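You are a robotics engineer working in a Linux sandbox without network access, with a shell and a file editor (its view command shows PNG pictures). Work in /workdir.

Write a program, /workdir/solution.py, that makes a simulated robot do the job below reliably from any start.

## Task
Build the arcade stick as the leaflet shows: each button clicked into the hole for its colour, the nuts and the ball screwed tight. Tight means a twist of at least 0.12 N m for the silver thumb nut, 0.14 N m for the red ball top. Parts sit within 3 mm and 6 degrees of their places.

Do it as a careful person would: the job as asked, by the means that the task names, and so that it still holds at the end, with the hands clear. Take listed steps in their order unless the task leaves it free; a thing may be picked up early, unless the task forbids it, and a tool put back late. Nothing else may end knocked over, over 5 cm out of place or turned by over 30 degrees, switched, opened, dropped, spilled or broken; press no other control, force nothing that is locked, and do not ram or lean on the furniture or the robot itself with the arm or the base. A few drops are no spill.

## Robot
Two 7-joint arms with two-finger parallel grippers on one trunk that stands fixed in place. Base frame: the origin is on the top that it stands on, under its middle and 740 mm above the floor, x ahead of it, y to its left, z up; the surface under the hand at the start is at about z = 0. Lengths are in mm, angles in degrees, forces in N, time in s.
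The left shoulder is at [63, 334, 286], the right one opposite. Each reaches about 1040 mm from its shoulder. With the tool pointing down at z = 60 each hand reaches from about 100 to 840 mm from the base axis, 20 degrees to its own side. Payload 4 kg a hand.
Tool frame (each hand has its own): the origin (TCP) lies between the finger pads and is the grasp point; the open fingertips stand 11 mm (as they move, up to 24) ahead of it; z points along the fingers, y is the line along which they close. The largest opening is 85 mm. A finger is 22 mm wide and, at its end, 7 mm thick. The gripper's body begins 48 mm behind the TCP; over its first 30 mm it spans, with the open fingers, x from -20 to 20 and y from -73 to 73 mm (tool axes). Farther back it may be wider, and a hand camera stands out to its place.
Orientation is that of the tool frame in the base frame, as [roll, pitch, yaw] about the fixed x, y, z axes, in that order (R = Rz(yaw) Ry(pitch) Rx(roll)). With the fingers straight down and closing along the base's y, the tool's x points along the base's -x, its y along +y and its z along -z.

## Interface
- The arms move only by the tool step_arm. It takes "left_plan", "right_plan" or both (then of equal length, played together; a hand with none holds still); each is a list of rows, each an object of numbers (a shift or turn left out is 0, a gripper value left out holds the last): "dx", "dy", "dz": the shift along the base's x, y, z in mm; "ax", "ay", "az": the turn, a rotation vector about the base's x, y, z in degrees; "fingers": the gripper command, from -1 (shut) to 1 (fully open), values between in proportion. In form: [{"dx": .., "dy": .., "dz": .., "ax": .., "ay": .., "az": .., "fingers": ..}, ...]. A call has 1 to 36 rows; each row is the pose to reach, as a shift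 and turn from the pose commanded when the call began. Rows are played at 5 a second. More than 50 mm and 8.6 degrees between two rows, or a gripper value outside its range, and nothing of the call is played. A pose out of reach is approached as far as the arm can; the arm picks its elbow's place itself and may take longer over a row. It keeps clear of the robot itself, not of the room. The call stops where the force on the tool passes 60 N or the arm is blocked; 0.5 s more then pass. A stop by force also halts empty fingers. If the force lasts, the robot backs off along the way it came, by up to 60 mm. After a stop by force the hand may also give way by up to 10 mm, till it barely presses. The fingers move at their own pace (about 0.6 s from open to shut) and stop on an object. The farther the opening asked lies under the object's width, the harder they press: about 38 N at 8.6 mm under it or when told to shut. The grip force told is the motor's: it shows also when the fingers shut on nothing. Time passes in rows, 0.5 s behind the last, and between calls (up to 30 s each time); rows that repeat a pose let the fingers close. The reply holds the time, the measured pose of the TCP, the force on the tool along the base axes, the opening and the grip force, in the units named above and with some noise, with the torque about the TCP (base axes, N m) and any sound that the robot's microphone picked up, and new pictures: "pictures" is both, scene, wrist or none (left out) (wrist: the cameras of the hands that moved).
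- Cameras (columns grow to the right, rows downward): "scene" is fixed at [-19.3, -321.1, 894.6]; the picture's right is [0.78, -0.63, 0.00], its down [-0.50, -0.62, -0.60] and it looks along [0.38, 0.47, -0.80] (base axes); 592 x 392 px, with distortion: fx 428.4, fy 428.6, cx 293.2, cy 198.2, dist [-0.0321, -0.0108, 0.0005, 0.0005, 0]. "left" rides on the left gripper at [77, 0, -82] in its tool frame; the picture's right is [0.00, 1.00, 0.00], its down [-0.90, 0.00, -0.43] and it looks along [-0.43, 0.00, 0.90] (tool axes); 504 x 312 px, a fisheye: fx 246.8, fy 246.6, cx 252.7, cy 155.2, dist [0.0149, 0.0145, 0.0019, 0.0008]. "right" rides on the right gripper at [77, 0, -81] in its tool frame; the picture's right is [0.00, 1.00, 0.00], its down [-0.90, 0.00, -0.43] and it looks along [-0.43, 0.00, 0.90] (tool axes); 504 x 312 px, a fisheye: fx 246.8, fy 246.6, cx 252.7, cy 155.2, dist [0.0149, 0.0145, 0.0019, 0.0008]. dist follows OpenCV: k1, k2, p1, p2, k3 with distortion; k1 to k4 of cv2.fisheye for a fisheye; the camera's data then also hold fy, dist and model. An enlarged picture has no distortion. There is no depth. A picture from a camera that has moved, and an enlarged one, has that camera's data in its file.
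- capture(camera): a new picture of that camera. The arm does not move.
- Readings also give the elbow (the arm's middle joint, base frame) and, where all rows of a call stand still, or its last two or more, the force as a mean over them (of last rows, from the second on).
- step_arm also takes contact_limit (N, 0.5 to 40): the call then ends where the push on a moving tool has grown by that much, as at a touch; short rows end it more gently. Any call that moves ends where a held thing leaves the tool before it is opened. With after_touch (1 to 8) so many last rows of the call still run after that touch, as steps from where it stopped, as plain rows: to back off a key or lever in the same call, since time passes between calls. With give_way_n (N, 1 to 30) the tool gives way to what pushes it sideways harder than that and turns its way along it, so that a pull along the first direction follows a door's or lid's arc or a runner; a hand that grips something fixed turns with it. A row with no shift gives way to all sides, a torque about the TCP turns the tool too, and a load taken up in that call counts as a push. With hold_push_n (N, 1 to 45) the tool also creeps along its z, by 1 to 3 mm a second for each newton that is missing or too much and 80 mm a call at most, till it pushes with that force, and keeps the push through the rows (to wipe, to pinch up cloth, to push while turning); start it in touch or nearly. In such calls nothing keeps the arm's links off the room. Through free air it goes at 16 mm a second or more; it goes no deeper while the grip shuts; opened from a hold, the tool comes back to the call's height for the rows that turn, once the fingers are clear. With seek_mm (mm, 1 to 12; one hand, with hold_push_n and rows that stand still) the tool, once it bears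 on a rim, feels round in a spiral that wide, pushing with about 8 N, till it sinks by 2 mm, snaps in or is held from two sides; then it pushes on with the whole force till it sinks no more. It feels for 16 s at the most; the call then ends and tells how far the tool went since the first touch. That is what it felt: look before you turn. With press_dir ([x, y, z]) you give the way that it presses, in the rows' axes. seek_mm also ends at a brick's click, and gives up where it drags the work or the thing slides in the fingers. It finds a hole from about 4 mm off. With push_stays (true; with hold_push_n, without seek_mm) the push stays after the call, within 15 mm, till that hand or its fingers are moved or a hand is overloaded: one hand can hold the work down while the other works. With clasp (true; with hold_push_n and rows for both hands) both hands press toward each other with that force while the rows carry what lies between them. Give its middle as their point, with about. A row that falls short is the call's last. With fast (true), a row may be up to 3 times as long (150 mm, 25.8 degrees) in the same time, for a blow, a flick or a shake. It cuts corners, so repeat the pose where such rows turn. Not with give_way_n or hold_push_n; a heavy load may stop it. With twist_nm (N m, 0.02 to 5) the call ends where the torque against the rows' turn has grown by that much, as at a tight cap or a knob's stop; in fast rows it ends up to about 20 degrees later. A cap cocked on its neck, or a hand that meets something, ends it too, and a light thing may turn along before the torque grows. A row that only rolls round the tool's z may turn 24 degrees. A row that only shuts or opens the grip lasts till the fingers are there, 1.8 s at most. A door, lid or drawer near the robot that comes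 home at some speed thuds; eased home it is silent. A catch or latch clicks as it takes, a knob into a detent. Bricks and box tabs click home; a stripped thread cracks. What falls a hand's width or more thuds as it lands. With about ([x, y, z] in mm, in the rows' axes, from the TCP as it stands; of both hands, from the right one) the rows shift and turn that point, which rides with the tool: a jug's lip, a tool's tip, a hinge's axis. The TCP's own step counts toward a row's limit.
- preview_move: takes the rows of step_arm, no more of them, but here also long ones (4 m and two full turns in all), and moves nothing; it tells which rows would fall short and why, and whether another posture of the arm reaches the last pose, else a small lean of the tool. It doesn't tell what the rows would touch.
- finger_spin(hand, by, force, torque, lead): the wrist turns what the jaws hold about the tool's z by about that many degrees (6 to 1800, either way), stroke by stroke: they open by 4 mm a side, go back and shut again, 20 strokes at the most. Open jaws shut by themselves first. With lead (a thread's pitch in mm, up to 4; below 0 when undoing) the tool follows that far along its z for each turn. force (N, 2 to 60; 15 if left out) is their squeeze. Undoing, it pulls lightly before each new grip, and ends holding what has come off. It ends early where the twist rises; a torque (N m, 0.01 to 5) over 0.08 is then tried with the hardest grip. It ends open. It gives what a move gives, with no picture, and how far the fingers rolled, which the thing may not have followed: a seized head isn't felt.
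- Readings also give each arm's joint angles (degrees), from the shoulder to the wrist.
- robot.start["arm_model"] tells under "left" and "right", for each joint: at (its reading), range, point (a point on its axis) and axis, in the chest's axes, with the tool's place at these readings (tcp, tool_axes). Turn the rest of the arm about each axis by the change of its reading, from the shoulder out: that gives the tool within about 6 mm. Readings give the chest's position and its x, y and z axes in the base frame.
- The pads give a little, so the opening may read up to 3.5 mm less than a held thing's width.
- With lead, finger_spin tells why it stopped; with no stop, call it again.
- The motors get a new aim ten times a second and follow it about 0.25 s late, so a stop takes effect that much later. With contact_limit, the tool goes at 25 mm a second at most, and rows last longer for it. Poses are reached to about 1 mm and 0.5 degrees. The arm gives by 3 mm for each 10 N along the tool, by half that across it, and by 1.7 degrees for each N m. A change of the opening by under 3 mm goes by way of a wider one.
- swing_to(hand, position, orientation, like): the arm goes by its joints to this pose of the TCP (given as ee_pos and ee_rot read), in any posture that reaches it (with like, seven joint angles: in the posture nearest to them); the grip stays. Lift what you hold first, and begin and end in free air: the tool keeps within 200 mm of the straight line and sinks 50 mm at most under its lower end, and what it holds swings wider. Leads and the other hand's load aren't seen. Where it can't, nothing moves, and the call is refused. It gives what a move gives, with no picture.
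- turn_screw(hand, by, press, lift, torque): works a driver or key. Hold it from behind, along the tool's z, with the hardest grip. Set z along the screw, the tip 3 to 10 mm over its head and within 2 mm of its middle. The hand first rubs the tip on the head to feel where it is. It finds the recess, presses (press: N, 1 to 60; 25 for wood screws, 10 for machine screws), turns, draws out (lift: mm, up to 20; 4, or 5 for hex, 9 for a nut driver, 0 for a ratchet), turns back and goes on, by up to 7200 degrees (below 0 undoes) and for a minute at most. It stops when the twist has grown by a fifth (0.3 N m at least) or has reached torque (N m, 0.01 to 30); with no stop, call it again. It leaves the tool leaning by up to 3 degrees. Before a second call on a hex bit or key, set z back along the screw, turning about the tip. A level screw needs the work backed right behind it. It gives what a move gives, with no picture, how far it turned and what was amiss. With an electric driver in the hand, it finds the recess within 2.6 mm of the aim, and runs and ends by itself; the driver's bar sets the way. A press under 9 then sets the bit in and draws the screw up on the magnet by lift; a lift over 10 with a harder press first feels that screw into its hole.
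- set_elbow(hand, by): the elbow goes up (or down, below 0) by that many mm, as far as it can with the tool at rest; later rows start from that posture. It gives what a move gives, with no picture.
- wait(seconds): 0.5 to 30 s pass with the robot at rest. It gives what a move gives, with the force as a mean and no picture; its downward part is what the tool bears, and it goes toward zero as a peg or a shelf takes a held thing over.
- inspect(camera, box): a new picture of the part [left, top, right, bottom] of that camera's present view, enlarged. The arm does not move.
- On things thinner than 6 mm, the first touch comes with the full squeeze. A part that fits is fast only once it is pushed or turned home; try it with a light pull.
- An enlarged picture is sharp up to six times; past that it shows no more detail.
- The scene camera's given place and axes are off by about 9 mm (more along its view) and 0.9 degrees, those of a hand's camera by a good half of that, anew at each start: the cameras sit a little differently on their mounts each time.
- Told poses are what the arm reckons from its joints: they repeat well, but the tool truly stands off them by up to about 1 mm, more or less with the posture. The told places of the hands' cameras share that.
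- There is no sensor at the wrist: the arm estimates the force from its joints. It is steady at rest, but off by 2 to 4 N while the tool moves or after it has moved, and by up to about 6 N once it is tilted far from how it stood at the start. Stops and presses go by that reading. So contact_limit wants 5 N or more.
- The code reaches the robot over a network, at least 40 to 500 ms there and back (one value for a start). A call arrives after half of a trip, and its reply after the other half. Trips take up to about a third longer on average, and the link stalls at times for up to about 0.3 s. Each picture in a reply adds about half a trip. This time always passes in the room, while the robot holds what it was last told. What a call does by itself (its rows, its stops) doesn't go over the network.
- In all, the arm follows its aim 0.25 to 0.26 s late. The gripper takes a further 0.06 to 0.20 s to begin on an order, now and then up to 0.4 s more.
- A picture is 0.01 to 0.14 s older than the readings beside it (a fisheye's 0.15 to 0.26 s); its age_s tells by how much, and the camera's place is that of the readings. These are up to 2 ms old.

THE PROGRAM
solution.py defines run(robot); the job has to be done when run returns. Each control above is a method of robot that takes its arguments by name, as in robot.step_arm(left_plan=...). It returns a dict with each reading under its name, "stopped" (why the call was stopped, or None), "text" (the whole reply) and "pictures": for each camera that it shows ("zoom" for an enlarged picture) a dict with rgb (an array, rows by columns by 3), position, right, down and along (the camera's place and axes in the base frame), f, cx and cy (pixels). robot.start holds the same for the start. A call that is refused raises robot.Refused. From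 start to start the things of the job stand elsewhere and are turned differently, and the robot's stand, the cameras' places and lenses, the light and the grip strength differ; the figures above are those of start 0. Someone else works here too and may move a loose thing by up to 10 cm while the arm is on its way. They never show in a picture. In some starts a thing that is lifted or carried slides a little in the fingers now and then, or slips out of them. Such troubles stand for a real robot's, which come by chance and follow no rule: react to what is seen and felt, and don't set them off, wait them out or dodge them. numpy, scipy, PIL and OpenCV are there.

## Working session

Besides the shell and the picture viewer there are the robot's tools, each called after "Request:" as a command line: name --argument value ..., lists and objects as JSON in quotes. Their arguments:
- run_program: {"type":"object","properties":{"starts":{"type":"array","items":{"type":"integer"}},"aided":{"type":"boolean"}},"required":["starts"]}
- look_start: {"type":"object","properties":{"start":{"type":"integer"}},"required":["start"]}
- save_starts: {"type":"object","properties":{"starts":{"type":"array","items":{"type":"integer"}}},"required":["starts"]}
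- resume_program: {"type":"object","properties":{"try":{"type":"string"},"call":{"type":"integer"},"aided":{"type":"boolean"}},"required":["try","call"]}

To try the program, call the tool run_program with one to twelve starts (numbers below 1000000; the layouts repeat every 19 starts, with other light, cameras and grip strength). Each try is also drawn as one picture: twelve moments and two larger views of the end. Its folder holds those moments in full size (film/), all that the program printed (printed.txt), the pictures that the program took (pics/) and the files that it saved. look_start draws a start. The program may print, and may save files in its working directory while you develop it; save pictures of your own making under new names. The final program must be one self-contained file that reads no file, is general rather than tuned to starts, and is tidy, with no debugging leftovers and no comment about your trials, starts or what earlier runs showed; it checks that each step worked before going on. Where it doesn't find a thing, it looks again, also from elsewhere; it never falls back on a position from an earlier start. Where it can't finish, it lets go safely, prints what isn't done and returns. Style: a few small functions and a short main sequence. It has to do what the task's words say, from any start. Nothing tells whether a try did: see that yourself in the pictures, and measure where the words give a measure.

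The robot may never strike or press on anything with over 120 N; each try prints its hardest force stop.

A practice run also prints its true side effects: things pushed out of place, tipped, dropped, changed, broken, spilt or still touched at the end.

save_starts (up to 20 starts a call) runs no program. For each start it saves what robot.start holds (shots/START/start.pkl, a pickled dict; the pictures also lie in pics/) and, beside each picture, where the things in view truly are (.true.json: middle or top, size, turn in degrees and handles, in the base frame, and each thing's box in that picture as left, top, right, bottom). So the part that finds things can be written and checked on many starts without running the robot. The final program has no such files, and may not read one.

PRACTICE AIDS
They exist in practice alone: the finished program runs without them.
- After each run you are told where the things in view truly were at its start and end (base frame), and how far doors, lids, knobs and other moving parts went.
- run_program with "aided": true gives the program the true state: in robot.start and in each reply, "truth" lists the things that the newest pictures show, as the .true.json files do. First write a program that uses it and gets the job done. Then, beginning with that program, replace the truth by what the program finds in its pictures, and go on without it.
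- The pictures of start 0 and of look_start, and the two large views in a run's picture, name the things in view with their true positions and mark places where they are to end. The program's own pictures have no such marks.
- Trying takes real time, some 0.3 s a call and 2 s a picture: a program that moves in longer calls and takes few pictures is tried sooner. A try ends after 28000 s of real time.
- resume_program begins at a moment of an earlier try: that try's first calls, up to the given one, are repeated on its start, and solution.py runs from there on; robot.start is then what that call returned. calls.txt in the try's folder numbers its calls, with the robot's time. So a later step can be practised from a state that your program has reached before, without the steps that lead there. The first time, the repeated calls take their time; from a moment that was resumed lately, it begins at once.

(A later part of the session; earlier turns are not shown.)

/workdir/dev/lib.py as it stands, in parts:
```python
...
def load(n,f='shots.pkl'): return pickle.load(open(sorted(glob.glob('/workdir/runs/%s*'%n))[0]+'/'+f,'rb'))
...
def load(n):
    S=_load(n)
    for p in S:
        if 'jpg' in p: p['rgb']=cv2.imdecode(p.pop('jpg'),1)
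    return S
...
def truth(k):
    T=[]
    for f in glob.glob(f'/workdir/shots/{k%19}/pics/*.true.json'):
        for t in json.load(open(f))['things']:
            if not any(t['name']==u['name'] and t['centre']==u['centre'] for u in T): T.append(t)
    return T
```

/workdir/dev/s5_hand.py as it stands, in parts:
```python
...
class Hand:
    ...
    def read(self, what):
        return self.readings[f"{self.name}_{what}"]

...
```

```bash
cd /workdir; cat dev/e2.py; echo -----; cat dev/e4.py; echo -----; cat dev/e5.py; echo ----; cat dev/e6.py; ls tmp/ shots/; cat tmp/cal.py | head -60
```

```text
def wide(hand): return hand.enlarge((252,110),150)
def calibrate(hand, panel, centre, wrists):
    views=[]
    for wrist,height,side in zip(wrists,(200,140,200,150),(-60,50,-50,60)):
        p=centre+height*UP+side*panel[:3,0]
        hand.move(tool_pose(p,hand.heading(p,wrist))); hand.raise_elbow()
        views.append(wide(hand) if 0 else hand.look(panel[:3,3]+side*0.4*panel[:3,0],130))
    poses=[search_near([v],panel_shape,panel,grid(20,2),2,(-4,-2,0,2,4)) for v in views]
    log([round(float(s),2) for p,s in poses])
    start=poses[0][0].copy(); start[:3,3]=np.mean([p[:3,3] for p,_ in poses],0)
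    panel,hand.mount,q=align(views,panel_shape,start,FLAT,(8,6,4,2,1,1),hand.mount)
    log('calib',hand.name,xy(panel),xy(hand.mount),q)
    return panel
def run(robot):
    readings=dict(robot.start); L,R=Hand(robot,'left',readings),Hand(robot,'right',readings)
    T={t['name']:t for t in robot.start['truth']}
    log({n:(readings[n+'_ee_pos'],readings[n+'_ee_rot']) for n in SIDE})
    PARK={'left':tool_pose((300,340,540),90),'right':tool_pose((300,-380,540),-90)}
    for h in (R,L): h.shift((-60,0,max(380-h.point[2],0)))
    R.move(PARK['right']); R.raise_elbow()
    L.move(tool_pose((330,250,370),90)); L.raise_elbow()
    first=wide(L)
    L.move(tool_pose((280,90,370),90)); L.raise_elbow(); wide(L)
    P,C=drawings()
    panel,s=search_plate(first,P,18); log('panel',xy(panel),s)
    panel=calibrate(L,panel,panel[:3,3]+(0,-35,0),(50,-10,-75,-140))
    T.update({t['name']:t for t in robot.truth or []}); t=T['arcade stick case']; case=frame((*t['centre'][:2],52),(0,0,t['yaw']))
    views=[]
    for wrist,h in ((-90,200),(10,180)):
        p=case[:3,3]+(20,0,h); L.move(tool_pose(p,L.heading(p,wrist))); L.raise_elbow(); views.append(L.look(case[:3,3],150))
    case,s=search_near(views,case_outline,case,grid(12,2),2,range(-4,5)); log(xy(case),s)
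    case,_,q=align(views,case_outline,case,FLAT,(3,2,1)); log(xy(case),q)
    case,_,q=align(views,case_shape,case,FLAT,(1.5,1,1)); log(xy(case),q)
    # grasp
    a,b=np.array([-20,-35,0.]),np.array([20,18,0.])
    span=np.linalg.norm(b-a); hd=bearing(b-a)+90
    grasp=panel@tool_pose((a+b)/2+(0,0,-9+tip_reach(span-20.4)),hd)
    L.move(frame((0,0,130))@grasp,opening=span-7)
    L.move(frame((0,0,45))@grasp); L.raise_elbow()
    v=L.look(panel[:3,3],90); p2,_,q=align([v],panel_shape,panel,FLAT,(3,2,1,1)); log('again',xy(p2),q)
    L.move(frame((0,0,12))@grasp)
    L.move(grasp,step=4,contact_limit=10)
    L.grip(0); L.look(panel[:3,3],90)
    held=np.linalg.inv(L.pose)@panel
    L.shift((0,0,10),step=5); L.shift((0,0,100),step=25)
    v=L.look((L.pose@held)[:3,3],80); p2,_,q=align([v],panel_shape,L.pose@held,FREE,(3,2,1,1)); log('held',xy(np.linalg.inv(held)@np.linalg.inv(L.pose)@p2),q)
    goal=case@np.linalg.inv(held)
    via=frame((50,0,75))@goal
    L.move(frame(via[:3,3]-L.point)@L.pose,step=25); L.move(via); L.move(frame((0,0,55))@goal,step=20);L.raise_elbow()
    L.move(frame((0,0,22))@goal,step=5,contact_limit=10)
    for k in range(2):
        v=L.look((L.pose@held)[:3,3],80); p2,_,q=align([v],panel_shape,L.pose@held,FREE,(3,2,1,1)); log('held',xy(np.linalg.inv(held)@np.linalg.inv(L.pose)@p2),q,xy(np.linalg.inv(case)@p2))
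        held=np.linalg.inv(v.tool)@p2; goal=case@np.linalg.inv(held)
        L.move(frame((0,0,20))@goal)
    L.move(frame((0,0,-4))@goal,step=2,contact_limit=12); log('down',xy(np.linalg.inv(case)@L.pose@held))
    L.grip(span-7); L.shift((0,0,15),step=5); L.shift((0,0,120),opening=None); L.grip(85)
    v=L.look(case[:3,3],140); p2,_,q=align([v],panel_shape,case,FREE,(3,2,1,1)); log('seated',xy(np.linalg.inv(case)@p2),q)
    VIEWS={'left':[([470,300,370],90),([260,300,370],90),([170,170,370],180),([270,60,370],90),([480,60,370],90)],
           'right':[([480,-20,370],-90),([270,-20,370],-90),([170,-130,370],180),([330,-170,370],90),([520,-170,370],90)]}
    L.shift((0,0,120))
    for h in (L,R):
        if h is R:
            calibrate(R,case,case[:3,3]+(0,-20,0),(-120,-40,40,120)); R.shift((0,-50,100))
        for p,yaw in VIEWS[h.name]:
            h.move(tool_pose(p,yaw)); h.raise_elbow(); h.enlarge((252,130),130)
        if h is L: h.move(PARK[h.name])
-----

def setup(robot):
    import pickle
    try:
        s0=pickle.load(open('/workdir/shots/0/start.pkl','rb')); log('read ok')
    except Exception as e:
        log('no read',e); s0={'arm_model':{'left':{'point':[[60,330,156]]},'right':{'point':[[60,-330,156]]}},'pictures':{n:{'cx':252.7,'cy':155.2,'f':246.8,'rgb':np.zeros((312,504,3))} for n in SIDE}}
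    log(list(robot.start.keys()))
    robot.start=dict(robot.start); robot.start['arm_model']=s0['arm_model']; robot.start['pictures']=s0['pictures']
    readings=dict(robot.start); L,R=Hand(robot,'left',readings),Hand(robot,'right',readings)
    L.mount=frame((0.34,4.05,4.87),(0.3,0.01,-0.17)); R.mount=frame((2.7,0.53,0.34),(0.59,-0.08,-0.02))
    return L,R
NUT=turned_shape([(10,0,13)],2.75)
BUTTON=turned_shape([(14.7,13,24),(16.5,24,28),(12.5,28,34)])
BLACK=turned_shape([(13.5,20,24),(10,24,30)])
def closeup(h,shape,p,heading,z=110,base=0):
    h.move(tool_pose((*p[:2],z),heading)); h.raise_elbow()
    v=h.look((*p[:2],15+base),35)
    pose,s=search_near([v],shape,frame((*p[:2],base)),grid(12,1),1)
    pose,_,q=align([v],shape,pose,(0,1),(2,1,0.7)); log('closeup',xy(pose),s,q)
    return pose[:3,3]
def run(robot):
    L,R=setup(robot)
    case=frame((272.56,143.19,52),(0,0,-89.76))
    h=R
    h.move(tool_pose((400,-60,200),0))
    # nut
    p=closeup(h,NUT,(439,65),0)
    h.move(tool_pose(p+(0,0,60),0),opening=36)
    h.move(tool_pose(p+(0,0,2+23.7),0),step=5,contact_limit=10)
    h.grip(0); h.look(p+(0,0,7),30)
    h.shift((0,0,90),step=20); h.look(h.point-(0,0,18),30)
    s=apply(case,(111,71,0))
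    h.move(tool_pose(s+(0,0,25.7+25),0)); h.raise_elbow(); h.look(s+(0,0,15),35)
    h.move(tool_pose(s+(0,0,25.7+15),0),step=5); h.look(s+(0,0,15),35)
    h.move(tool_pose(s+(0,0,25.7-2),0),step=1.5,contact_limit=6); h.look(s+(0,0,10),35)
    r=h.play([row()]*3,hold_push_n=6); log(r['text'])
    for k in range(3):
        r=h.call('finger_spin',hand=h.name,by=1800,force=15,torque=0.2,lead=0.8); log(r['text']); h.aim=h.pose
        h.look(s+(0,0,10),35)
        if r['stopped'] or 'twist' in r['text']: break
    h.shift((0,0,80),step=20); h.grip(85)
    # black
    p=closeup(h,BLACK,(236.5,-10.5),90)
    h.move(tool_pose(p+(0,0,70),90)); h.look(p+(0,0,15),25)
    h.move(tool_pose(p+(0,-90,60),90)); h.look(p+(0,0,15),25)
    h.shift((0,0,80))
    # button
    p=closeup(h,BUTTON,(344,-23),0)
    h.move(tool_pose(p+(0,0,70),0),opening=42)
    h.move(tool_pose(p+(0,0,28.7+23.7),0),step=5,contact_limit=10)
    h.grip(0); h.look(p+(0,0,25),35)
    h.shift((0,0,90),step=20); h.look(h.point-(0,0,28),35)
    s=apply(case,(-20,-35,0))
    h.move(tool_pose(s+(0,0,52.4+20),0)); h.raise_elbow(); h.look(s+(0,0,15),45)
    h.move(tool_pose(s+(0,0,52.4-26),0),step=3,contact_limit=8); h.look(s+(0,0,10),35)
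    r=h.play([row()]*3,hold_push_n=15); log(r['text']); h.look(s+(0,0,10),35)
    r=h.play([row()]*3,hold_push_n=30); log(r['text']); h.look(s+(0,0,10),35)
    r=h.play([row()]*3,hold_push_n=40); log(r['text']); h.look(s+(0,0,10),35)
    h.grip(32); h.shift((0,0,70),step=20); h.grip(85); h.look(s+(0,0,10),35)
-----

def setup(robot):
    import pickle
    try:
        s0=pickle.load(open('/workdir/shots/0/start.pkl','rb')); log('read ok')
    except Exception as e:
        log('no read',e); s0={'arm_model':{'left':{'point':[[60,330,156]]},'right':{'point':[[60,-330,156]]}},'pictures':{n:{'cx':252.7,'cy':155.2,'f':246.8,'rgb':np.zeros((312,504,3))} for n in SIDE}}
    log(list(robot.start.keys()))
    robot.start=dict(robot.start); robot.start['arm_model']=s0['arm_model']; robot.start['pictures']=s0['pictures']
    readings=dict(robot.start); L,R=Hand(robot,'left',readings),Hand(robot,'right',readings)
    L.mount=frame((0.34,4.05,4.87),(0.3,0.01,-0.17)); R.mount=frame((2.7,0.53,0.34),(0.59,-0.08,-0.02))
    return L,R
NUT=turned_shape([(10,0,13)],2.75)
BUTTON=turned_shape([(14.7,13,24),(16.5,24,28),(12.5,28,34)])
BLACK=turned_shape([(11.7,13,24),(13.5,24,27),(9.5,28,33.3)])
SLEEVE=turned_shape([(7,0,42)],5); DISC=turned_shape([(19,0,2)],7.5); BALL=ball_shape(17.5)
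def closeup(h,shape,p,heading,z=110,base=0):
    h.move(tool_pose((*p[:2],z),heading)); h.raise_elbow()
    v=h.look((*p[:2],15+base),35)
    pose,s=search_near([v],shape,frame((*p[:2],base)),grid(12,1),1)
    pose,_,q=align([v],shape,pose,(0,1),(2,1,0.7)); log('closeup',xy(pose),s,q)
    return pose[:3,3]

def run(robot):
    L,R=setup(robot)
    case=frame((272.56,143.19,52),(0,0,-89.76))
    h=R; s=apply(case,(*LEVER,0))
    h.move(tool_pose((300,-100,200),0))
    p=closeup(h,SLEEVE,(247,-98),0,z=120)
    h.move(tool_pose(p+(0,0,80),0),opening=32)
    h.move(tool_pose(p+(0,0,30+23.7),0),step=5,contact_limit=10)
    h.grip(0); h.look(p+(0,0,25),35)
    h.shift((0,0,120),step=20); h.look(h.point-(0,0,28),35)
    h.move(tool_pose(s+(0,0,53.7+42+15),0)); h.raise_elbow(); h.look(s+(0,0,55),45)
    h.move(tool_pose(s+(0,0,53.7-13-2),0),step=3,contact_limit=6); h.look(s+(0,0,20),35)
    h.grip(25); h.shift((0,0,90),step=20); h.grip(85); h.look(s+(0,0,20),35)
    p=closeup(h,DISC,(464,-70),0,base=14)
    h.move(tool_pose(p+(0,0,60),0),opening=52)
    h.move(tool_pose(p+(0,0,-1+22.3),0),step=5,contact_limit=10)
    h.grip(0); h.look(p,35)
    h.shift((0,0,130),step=20); h.look(h.point-(0,0,22),35)
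    h.move(tool_pose(s+(0,0,21.3+42+15),0)); h.raise_elbow(); h.look(s+(0,0,45),45)
    h.move(tool_pose(s+(0,0,21.3-1),0),step=3,contact_limit=6); h.look(s+(0,0,10),35)
    h.grip(48); h.shift((0,0,90),step=20); h.grip(85); h.look(s+(0,0,20),35)
    p=closeup(h,BALL,(464,-122),0,base=6)
    h.move(tool_pose(p+(0,0,80),0),opening=52)
    h.move(tool_pose(p+(0,0,17.5-8+22.7),0),step=5,contact_limit=10)
    h.grip(0); h.look(p+(0,0,17),35)
    h.shift((0,0,130),step=20); h.look(h.point-(0,0,15),35)
    h.move(tool_pose(s+(0,0,32.2+42+10),0)); h.raise_elbow(); h.look(s+(0,0,45),45)
    h.move(tool_pose(s+(0,0,32.2+28),0),step=1.5,contact_limit=6); h.look(s+(0,0,40),35)
    r=h.play([row()]*3,hold_push_n=6)
    for k in range(4):
        r=h.call('finger_spin',hand=h.name,by=1800,force=15,torque=0.22,lead=1.0); log(r['text']); h.aim=h.pose
        h.look(s+(0,0,40),35)
        if r['stopped']: break
    h.grip(0)
    for k in range(6):
        h.play([row(turn=(0,0,-1.5))]*3); log(h.read('torque'),h.read('ee_rot'))
        if abs(h.read('torque')[2])>0.3: break
    h.grip(50)
    h.shift((0,0,80),step=20); h.grip(85); h.look(s+(0,0,40),35)
----

def setup(robot):
    import pickle
    try:
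        s0=pickle.load(open('/workdir/shots/0/start.pkl','rb')); log('read ok')
    except Exception as e:
        log('no read',e); s0={'arm_model':{'left':{'point':[[60,330,156]]},'right':{'point':[[60,-330,156]]}},'pictures':{n:{'cx':252.7,'cy':155.2,'f':246.8,'rgb':np.zeros((312,504,3))} for n in SIDE}}
    log(list(robot.start.keys()))
    robot.start=dict(robot.start); robot.start['arm_model']=s0['arm_model']; robot.start['pictures']=s0['pictures']
    readings=dict(robot.start); L,R=Hand(robot,'left',readings),Hand(robot,'right',readings)
    L.mount=frame((0.34,4.05,4.87),(0.3,0.01,-0.17)); R.mount=frame((2.7,0.53,0.34),(0.59,-0.08,-0.02))
    return L,R
NUT=turned_shape([(10,0,13)],2.75)
BUTTON=turned_shape([(14.7,13,24),(16.5,24,28),(12.5,28,34)])
BLACK=turned_shape([(11.7,13,24),(13.5,24,27),(9.5,28,33.3)])
SLEEVE=turned_shape([(7,0,42)],5); DISC=turned_shape([(19,0,2)],7.5); BALL=ball_shape(17.5)
def closeup(h,shape,p,heading,z=110,base=0):
    h.move(tool_pose((*p[:2],z),heading)); h.raise_elbow()
    v=h.look((*p[:2],15+base),35)
    pose,s=search_near([v],shape,frame((*p[:2],base)),grid(12,1),1)
    pose,_,q=align([v],shape,pose,(0,1),(2,1,0.7)); log('closeup',xy(pose),s,q)
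    return pose[:3,3]


def swing(self, goal):
    joints = list(self.read("joint angles"))
    azimuth = bearing(goal[:3,3] - self.shoulder)
    joints[::2] = -SIDE[self.name]*azimuth, 0, 0, -SIDE[self.name]*self.wrist(goal[:3,3], heading_of(goal))
    try: r=self.call("swing_to", hand=self.name, position=goal[:3,3].tolist(), orientation=Rotation.from_matrix(goal[:3,:3]).as_euler('xyz',degrees=True).tolist(), like=[float(j) for j in joints])
    except self.robot.Refused as e: log('refused',e); return False
    log('   like',np.array(joints),'got',self.read('joint angles'),'err',xy(np.linalg.inv(goal)@self.pose)); self.aim=self.pose
    return True
def prev(h,goal):
    d=goal[:3,3]-h.aim[:3,3]
    r=h.robot.preview_move(**{h.name+'_plan':[row(d,turn_of(goal@np.linalg.inv(h.aim)))]})
    return ' | '.join(l for l in r['text'].split('\n') if not l.startswith(('left_','right_','chest','time')))
def run(robot):
    L,R=setup(robot)
    case=frame((272.56,143.19,52),(0,0,-89.76))
    swing(R,tool_pose((300,-380,540),-90))
    for h,p,hds in ((L,(-47,85),(0,-45,-90,-135,180)),(L,(72,-231),(-90,-45,-135,0)),(L,(82,25),(180,135,-135)),(L,(0,0),(180,)),(L,(47,119),(-90,180))):
        for hd in hds:
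            if abs(h.wrist((*p,0),hd))>175: continue
            if swing(h,tool_pose((p[0]+60,p[1]+(60 if p[1]<-100 else 0),260),hd)):
                log('PREV',p,hd,prev(h,tool_pose((*p,52),hd)))
    swing(L,tool_pose((350,200,220),0+30))
    h=L
    swing(h,tool_pose((445,256,150),30))
    p=closeup(h,NUT,(445,256),30)
    h.move(tool_pose(p+(0,0,60),30),opening=32)
    h.move(tool_pose(p+(0,0,2+23.7),30),step=5,contact_limit=10)
    h.grip(0); h.shift((0,0,125),step=25)
    s=apply(case,(-111,71,0)); hd=h.heading(s,-60)
    swing(h,tool_pose(s+(0,0,100),hd))
    h.move(tool_pose(s+(0,0,25.7+15),hd),step=15); h.raise_elbow()
    h.move(tool_pose(s+(0,0,25.7-2),hd),step=1.5,contact_limit=6); h.look(s+(0,0,10),35)
    f=lambda w: {'fingers':w/42.5-1}
    for k in range(14):
        h.play([f(28)]*2+[{**row(turn=(0,0,a)),**f(28)} for a in np.arange(1,9)*22.5]); log('   T',h.read('torque'))
        base=h.read('torque')[2]
        h.play([f(16)])
        r=h.play([row(turn=(0,0,-a)) for a in np.arange(1,9)*22.5],twist_nm=0.08); log('   T',h.read('torque'))
        if r['stopped']:
            h.grip(0); log('   T',h.read('torque'))
            r=h.play([row(turn=(0,0,-a)) for a in np.arange(1,31)*1.0],twist_nm=0.22); log('   T',h.read('torque'))
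            if r['stopped']: break
        h.play([{**row((0,0,-0.4)),**f(28)}])
    h.look(s+(0,0,10),35)
    h.grip(28); log('   T',h.read('torque')); h.grip(0); log('   T',h.read('torque'))
    for k in range(8):
        h.play([row(turn=(0,0,-1.5))]*3); log('   T',h.read('torque'))
        if abs(h.read('torque')[2])>0.3: break
    h.grip(28); h.shift((0,0,80),step=20); h.grip(85)
shots/:
0
1
10
11
12
13
14
15
16
17
18
2
3
4
5
6
7
8
9

tmp/:
a.png
cal.py
g.py
sheet.py
sheet0.png
sheet1.png
sheet2.png
sheet3.png
t1.py
import sys; sys.path.insert(0,'/workdir/dev')
from vis0 import *
exec(open('/workdir/dev/fit0.py').read())
S=load('005')[:10]
H=np.array([(x,62,12) for x in (-60,-20,20,60)]+[(x,y,15) for x,y in ((-20,6),(-20,-35),(20,18),(20,-23),(60,18),(60,-23),(100,12),(100,-29))]+[(-80,-8,12)]+[(a*111,b*71,3) for a in(-1,1) for b in (-1,1)],float)
def model(H):
    r=[ring((x,y,0),rr) for x,y,rr in H]; return np.vstack([a for a,b in r]),np.vstack([b for a,b in r])
V=[View(p) for p in S]
def place(q,P): return P@rz(q[2]).T+[q[0],q[1],18]
def solve(x,views,reaches,freeH=False,perview=False):
    for reach in reaches:
        def unpack(x):
            return x[:3],x[3:9],(H+x[9:9+H.size].reshape(-1,3) if freeH else H)
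        q,m,h=unpack(x); P,N=model(h); obs=[]
        for v in views:
            v.set(m); Pw,Nw=place(q,P),N@rz(q[2]).T
            off,st=find_edges(v,Pw,Nw,reach,1); ok=st>0.15
            T=np.cross(Nw,[0,0,1]); t=v.px(Pw+T)-v.px(Pw); n=t[:,::-1]*[1,-1]; n/=np.linalg.norm(n,axis=1)[:,None]
            obs.append((ok,v.px(Pw+off[:,None]*Nw)[ok],n[ok]))
        def res(x):
            q,m,h=unpack(x); P=place(q,model(h)[0])
            return np.concatenate([((v.set(m).px(P[ok])-uv)*n).sum(1) for v,(ok,uv,n) in zip(views,obs)]+[x[3:9]*0.01,x[9:]*0.3])
        r=least_squares(res,x,loss='soft_l1',f_scale=0.5); x=r.x
    return x,np.median(abs(r.fun))
x=np.r_[327,384,0,np.zeros(6)]
x,e=solve(x,V,(8,6,4,2,1.5)); print(np.round(x,2),e)
x2,e=solve(np.r_[x,np.zeros(H.size)],V,(1.5,1.5),True); print(np.round(x2[:9],2),e); print(np.round(H+x2[9:].reshape(-1,3),2))
for v in V:
    v.set(x[3:9]); q=x[:3].copy(); P,N=model(H)
    Pw,Nw=place(q,P),N@rz(q[2]).T
    off,st=find_edges(v,Pw,Nw,1.5,1); ok=st>0.15
    A=np.c_[Nw[:,:2],np.ones(len(P))][ok]; print(ok.sum(),np.round(np.linalg.lstsq(A,off[ok],rcond=None)[0],2))
print(np.round(x[3:9],3).tolist())
```

View /workdir/start0/pics/000_scene.png

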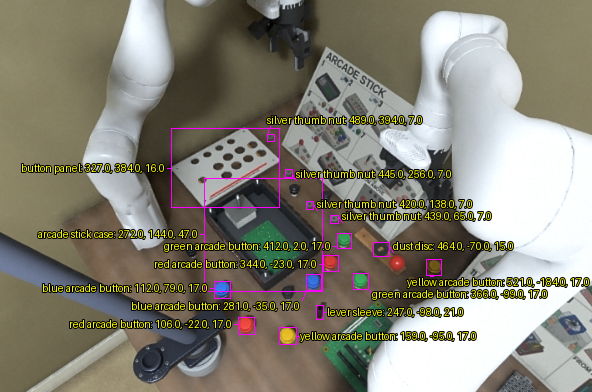

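```bash
cd /workdir; cat dev/mont.py; python3 dev/mont.py 014_start19 "14 15 16 17 18 23 24 25 26 27" 4 400; python3 - <<'E'
exec(open('/workdir/dev/lib.py').read())
S=load('014_start19')
for i in (0,14,23): print(S[i]['rgb'].shape,S[i]['f'],S[i]['cx'],S[i]['cy'],S[i]['position'],S[i]['along'])
for t in truth(0): print(t)
E
grep -n "truly\|things" runs/014_start19/*.txt | head; ls runs/014_start19
```

```text
exec(open('/workdir/dev/lib.py').read())
S=load(sys.argv[1]); ims=[]
for i in eval(sys.argv[2]):
    if i>=len(S): continue
    x=np.ascontiguousarray(S[i]['rgb'][::-1,::-1,::-1]); cv2.putText(x,f"{i} {S[i].get('tag','')[:40]}",(3,18),0,0.6,(0,255,255),2); ims.append(x)
mont(ims,int(sys.argv[3]),int(sys.argv[4]) if len(sys.argv)>4 else 400); print(len(S))
(504, 504, 3) 313.7 253.3 334.4 [329.4 172.5 451.4] [ 0.    0.44 -0.9 ]
(504, 504, 3) 375.9 253.5 308.9 [469.2 222.5 451.3] [-0.    0.44 -0.9 ]
(504, 504, 3) 375.9 253.5 308.9 [479.4  57.7 452. ] [-0.   -0.43 -0.9 ]
{'name': 'arcade stick case', 'centre': [272.0, 144.0, 47.0], 'size': [250.0, 170.0, 94.0], 'yaw': -90.0, 'tilt': 0, 'foot_top_z': [0.0, 94.0], 'box': [204, 178, 322, 291]}
{'name': 'button panel', 'centre': [327.0, 384.0, 16.0], 'size': [250.0, 170.0, 4.0], 'yaw': 0.0, 'tilt': 0, 'foot_top_z': [14.0, 18.0], 'box': [171, 128, 279, 207]}
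{'name': 'lever sleeve', 'centre': [247.0, -98.0, 21.0], 'size': [14.0, 14.0, 42.0], 'yaw': 10.0, 'tilt': 0, 'foot_top_z': [0.0, 42.0], 'box': [316, 305, 323, 319]}
{'name': 'dust disc', 'centre': [464.0, -70.0, 15.0], 'size': [38.0, 38.0, 2.0], 'yaw': -90.0, 'tilt': 0, 'foot_top_z': [14.0, 16.0], 'box': [373, 242, 389, 256]}
{'name': 'silver thumb nut', 'centre': [489.0, 394.0, 7.0], 'size': [20.0, 20.0, 13.0], 'yaw': -120.0, 'tilt': 0, 'foot_top_z': [0.0, 13.0], 'box': [267, 134, 274, 141]}
{'name': 'silver thumb nut', 'centre': [445.0, 256.0, 7.0], 'size': [20.0, 20.0, 13.0], 'yaw': -66.0, 'tilt': 0, 'foot_top_z': [0.0, 13.0], 'box': [285, 169, 292, 177]}
{'name': 'silver thumb nut', 'centre': [420.0, 138.0, 7.0], 'size': [20.0, 20.0, 13.0], 'yaw': 25.0, 'tilt': 0, 'foot_top_z': [0.0, 13.0], 'box': [306, 201, 313, 209]}
{'name': 'silver thumb nut', 'centre': [439.0, 65.0, 7.0], 'size': [20.0, 20.0, 13.0], 'yaw': 164.0, 'tilt': 0, 'foot_top_z': [0.0, 13.0], 'box': [330, 215, 338, 223]}
{'name': 'red arcade button', 'centre': [344.0, -23.0, 17.0], 'size': [33.0, 33.0, 34.0], 'yaw': -16.0, 'tilt': 0, 'foot_top_z': [0.0, 34.0], 'box': [323, 255, 338, 271]}
{'name': 'red arcade button', 'centre': [106.0, -22.0, 17.0], 'size': [33.0, 33.0, 34.0], 'yaw': -165.0, 'tilt': 0, 'foot_top_z': [0.0, 34.0], 'box': [238, 317, 254, 334]}
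{'name': 'yellow arcade button', 'centre': [159.0, -95.0, 17.0], 'size': [33.0, 33.0, 34.0], 'yaw': -28.0, 'tilt': 0, 'foot_top_z': [0.0, 34.0], 'box': [279, 327, 296, 344]}
{'name': 'yellow arcade button', 'centre': [521.0, -184.0, 17.0], 'size': [33.0, 33.0, 34.0], 'yaw': 141.0, 'tilt': 0, 'foot_top_z': [0.0, 34.0], 'box': [426, 259, 441, 275]}
{'name': 'green arcade button', 'centre': [412.0, 2.0, 17.0], 'size': [33.0, 33.0, 34.0], 'yaw': -86.0, 'tilt': 0, 'foot_top_z': [0.0, 34.0], 'box': [337, 233, 351, 248]}
{'name': 'green arcade button', 'centre': [366.0, -99.0, 17.0], 'size': [33.0, 33.0, 34.0], 'yaw': -173.0, 'tilt': 0, 'foot_top_z': [0.0, 34.0], 'box': [353, 273, 368, 289]}
{'name': 'blue arcade button', 'centre': [281.0, -35.0, 17.0], 'size': [33.0, 33.0, 34.0], 'yaw': -69.0, 'tilt': 0, 'foot_top_z': [0.0, 34.0], 'box': [306, 274, 321, 290]}
{'name': 'blue arcade button', 'centre': [112.0, 79.0, 17.0], 'size': [33.0, 33.0, 34.0], 'yaw': -4.0, 'tilt': 0, 'foot_top_z': [0.0, 34.0], 'box': [214, 281, 230, 298]}
calls.txt
film
film.png
log.txt
pics
printed.txt
shots.pkl
solution.pyTraceback (most recent call last):
  File "/workdir/dev/mont.py", line 3, in <module>
    for i in eval(sys.argv[2]):
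             ~~~~^^^^^^^^^^^^^
  File "<string>", line 1
    14 15 16 17 18 23 24 25 26 27
       ^^
SyntaxError: invalid syntax
```

View /workdir/tmp/a.png

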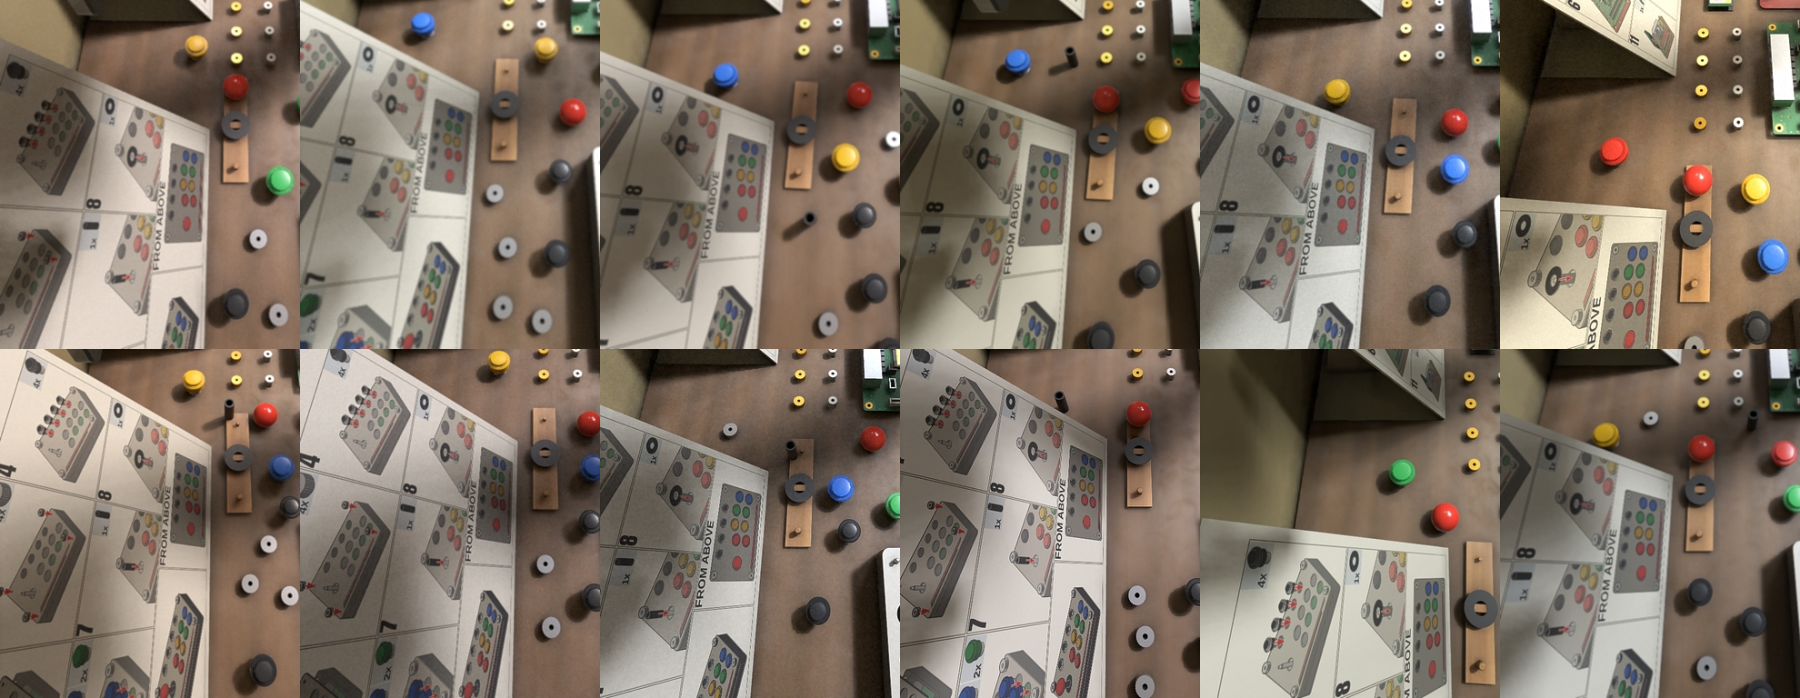

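```bash
cd /workdir; python3 dev/mont.py 014_start19 "[14,15,16,17,18,23,24,25,26,27]" 5 380; grep -rn "def search_plate\|4\*(\|4 \* (" tmp/*.py dev/*.py | head
```

```text
28
dev/s2_view.py:135:def search_plate(view, drawing, height):
```

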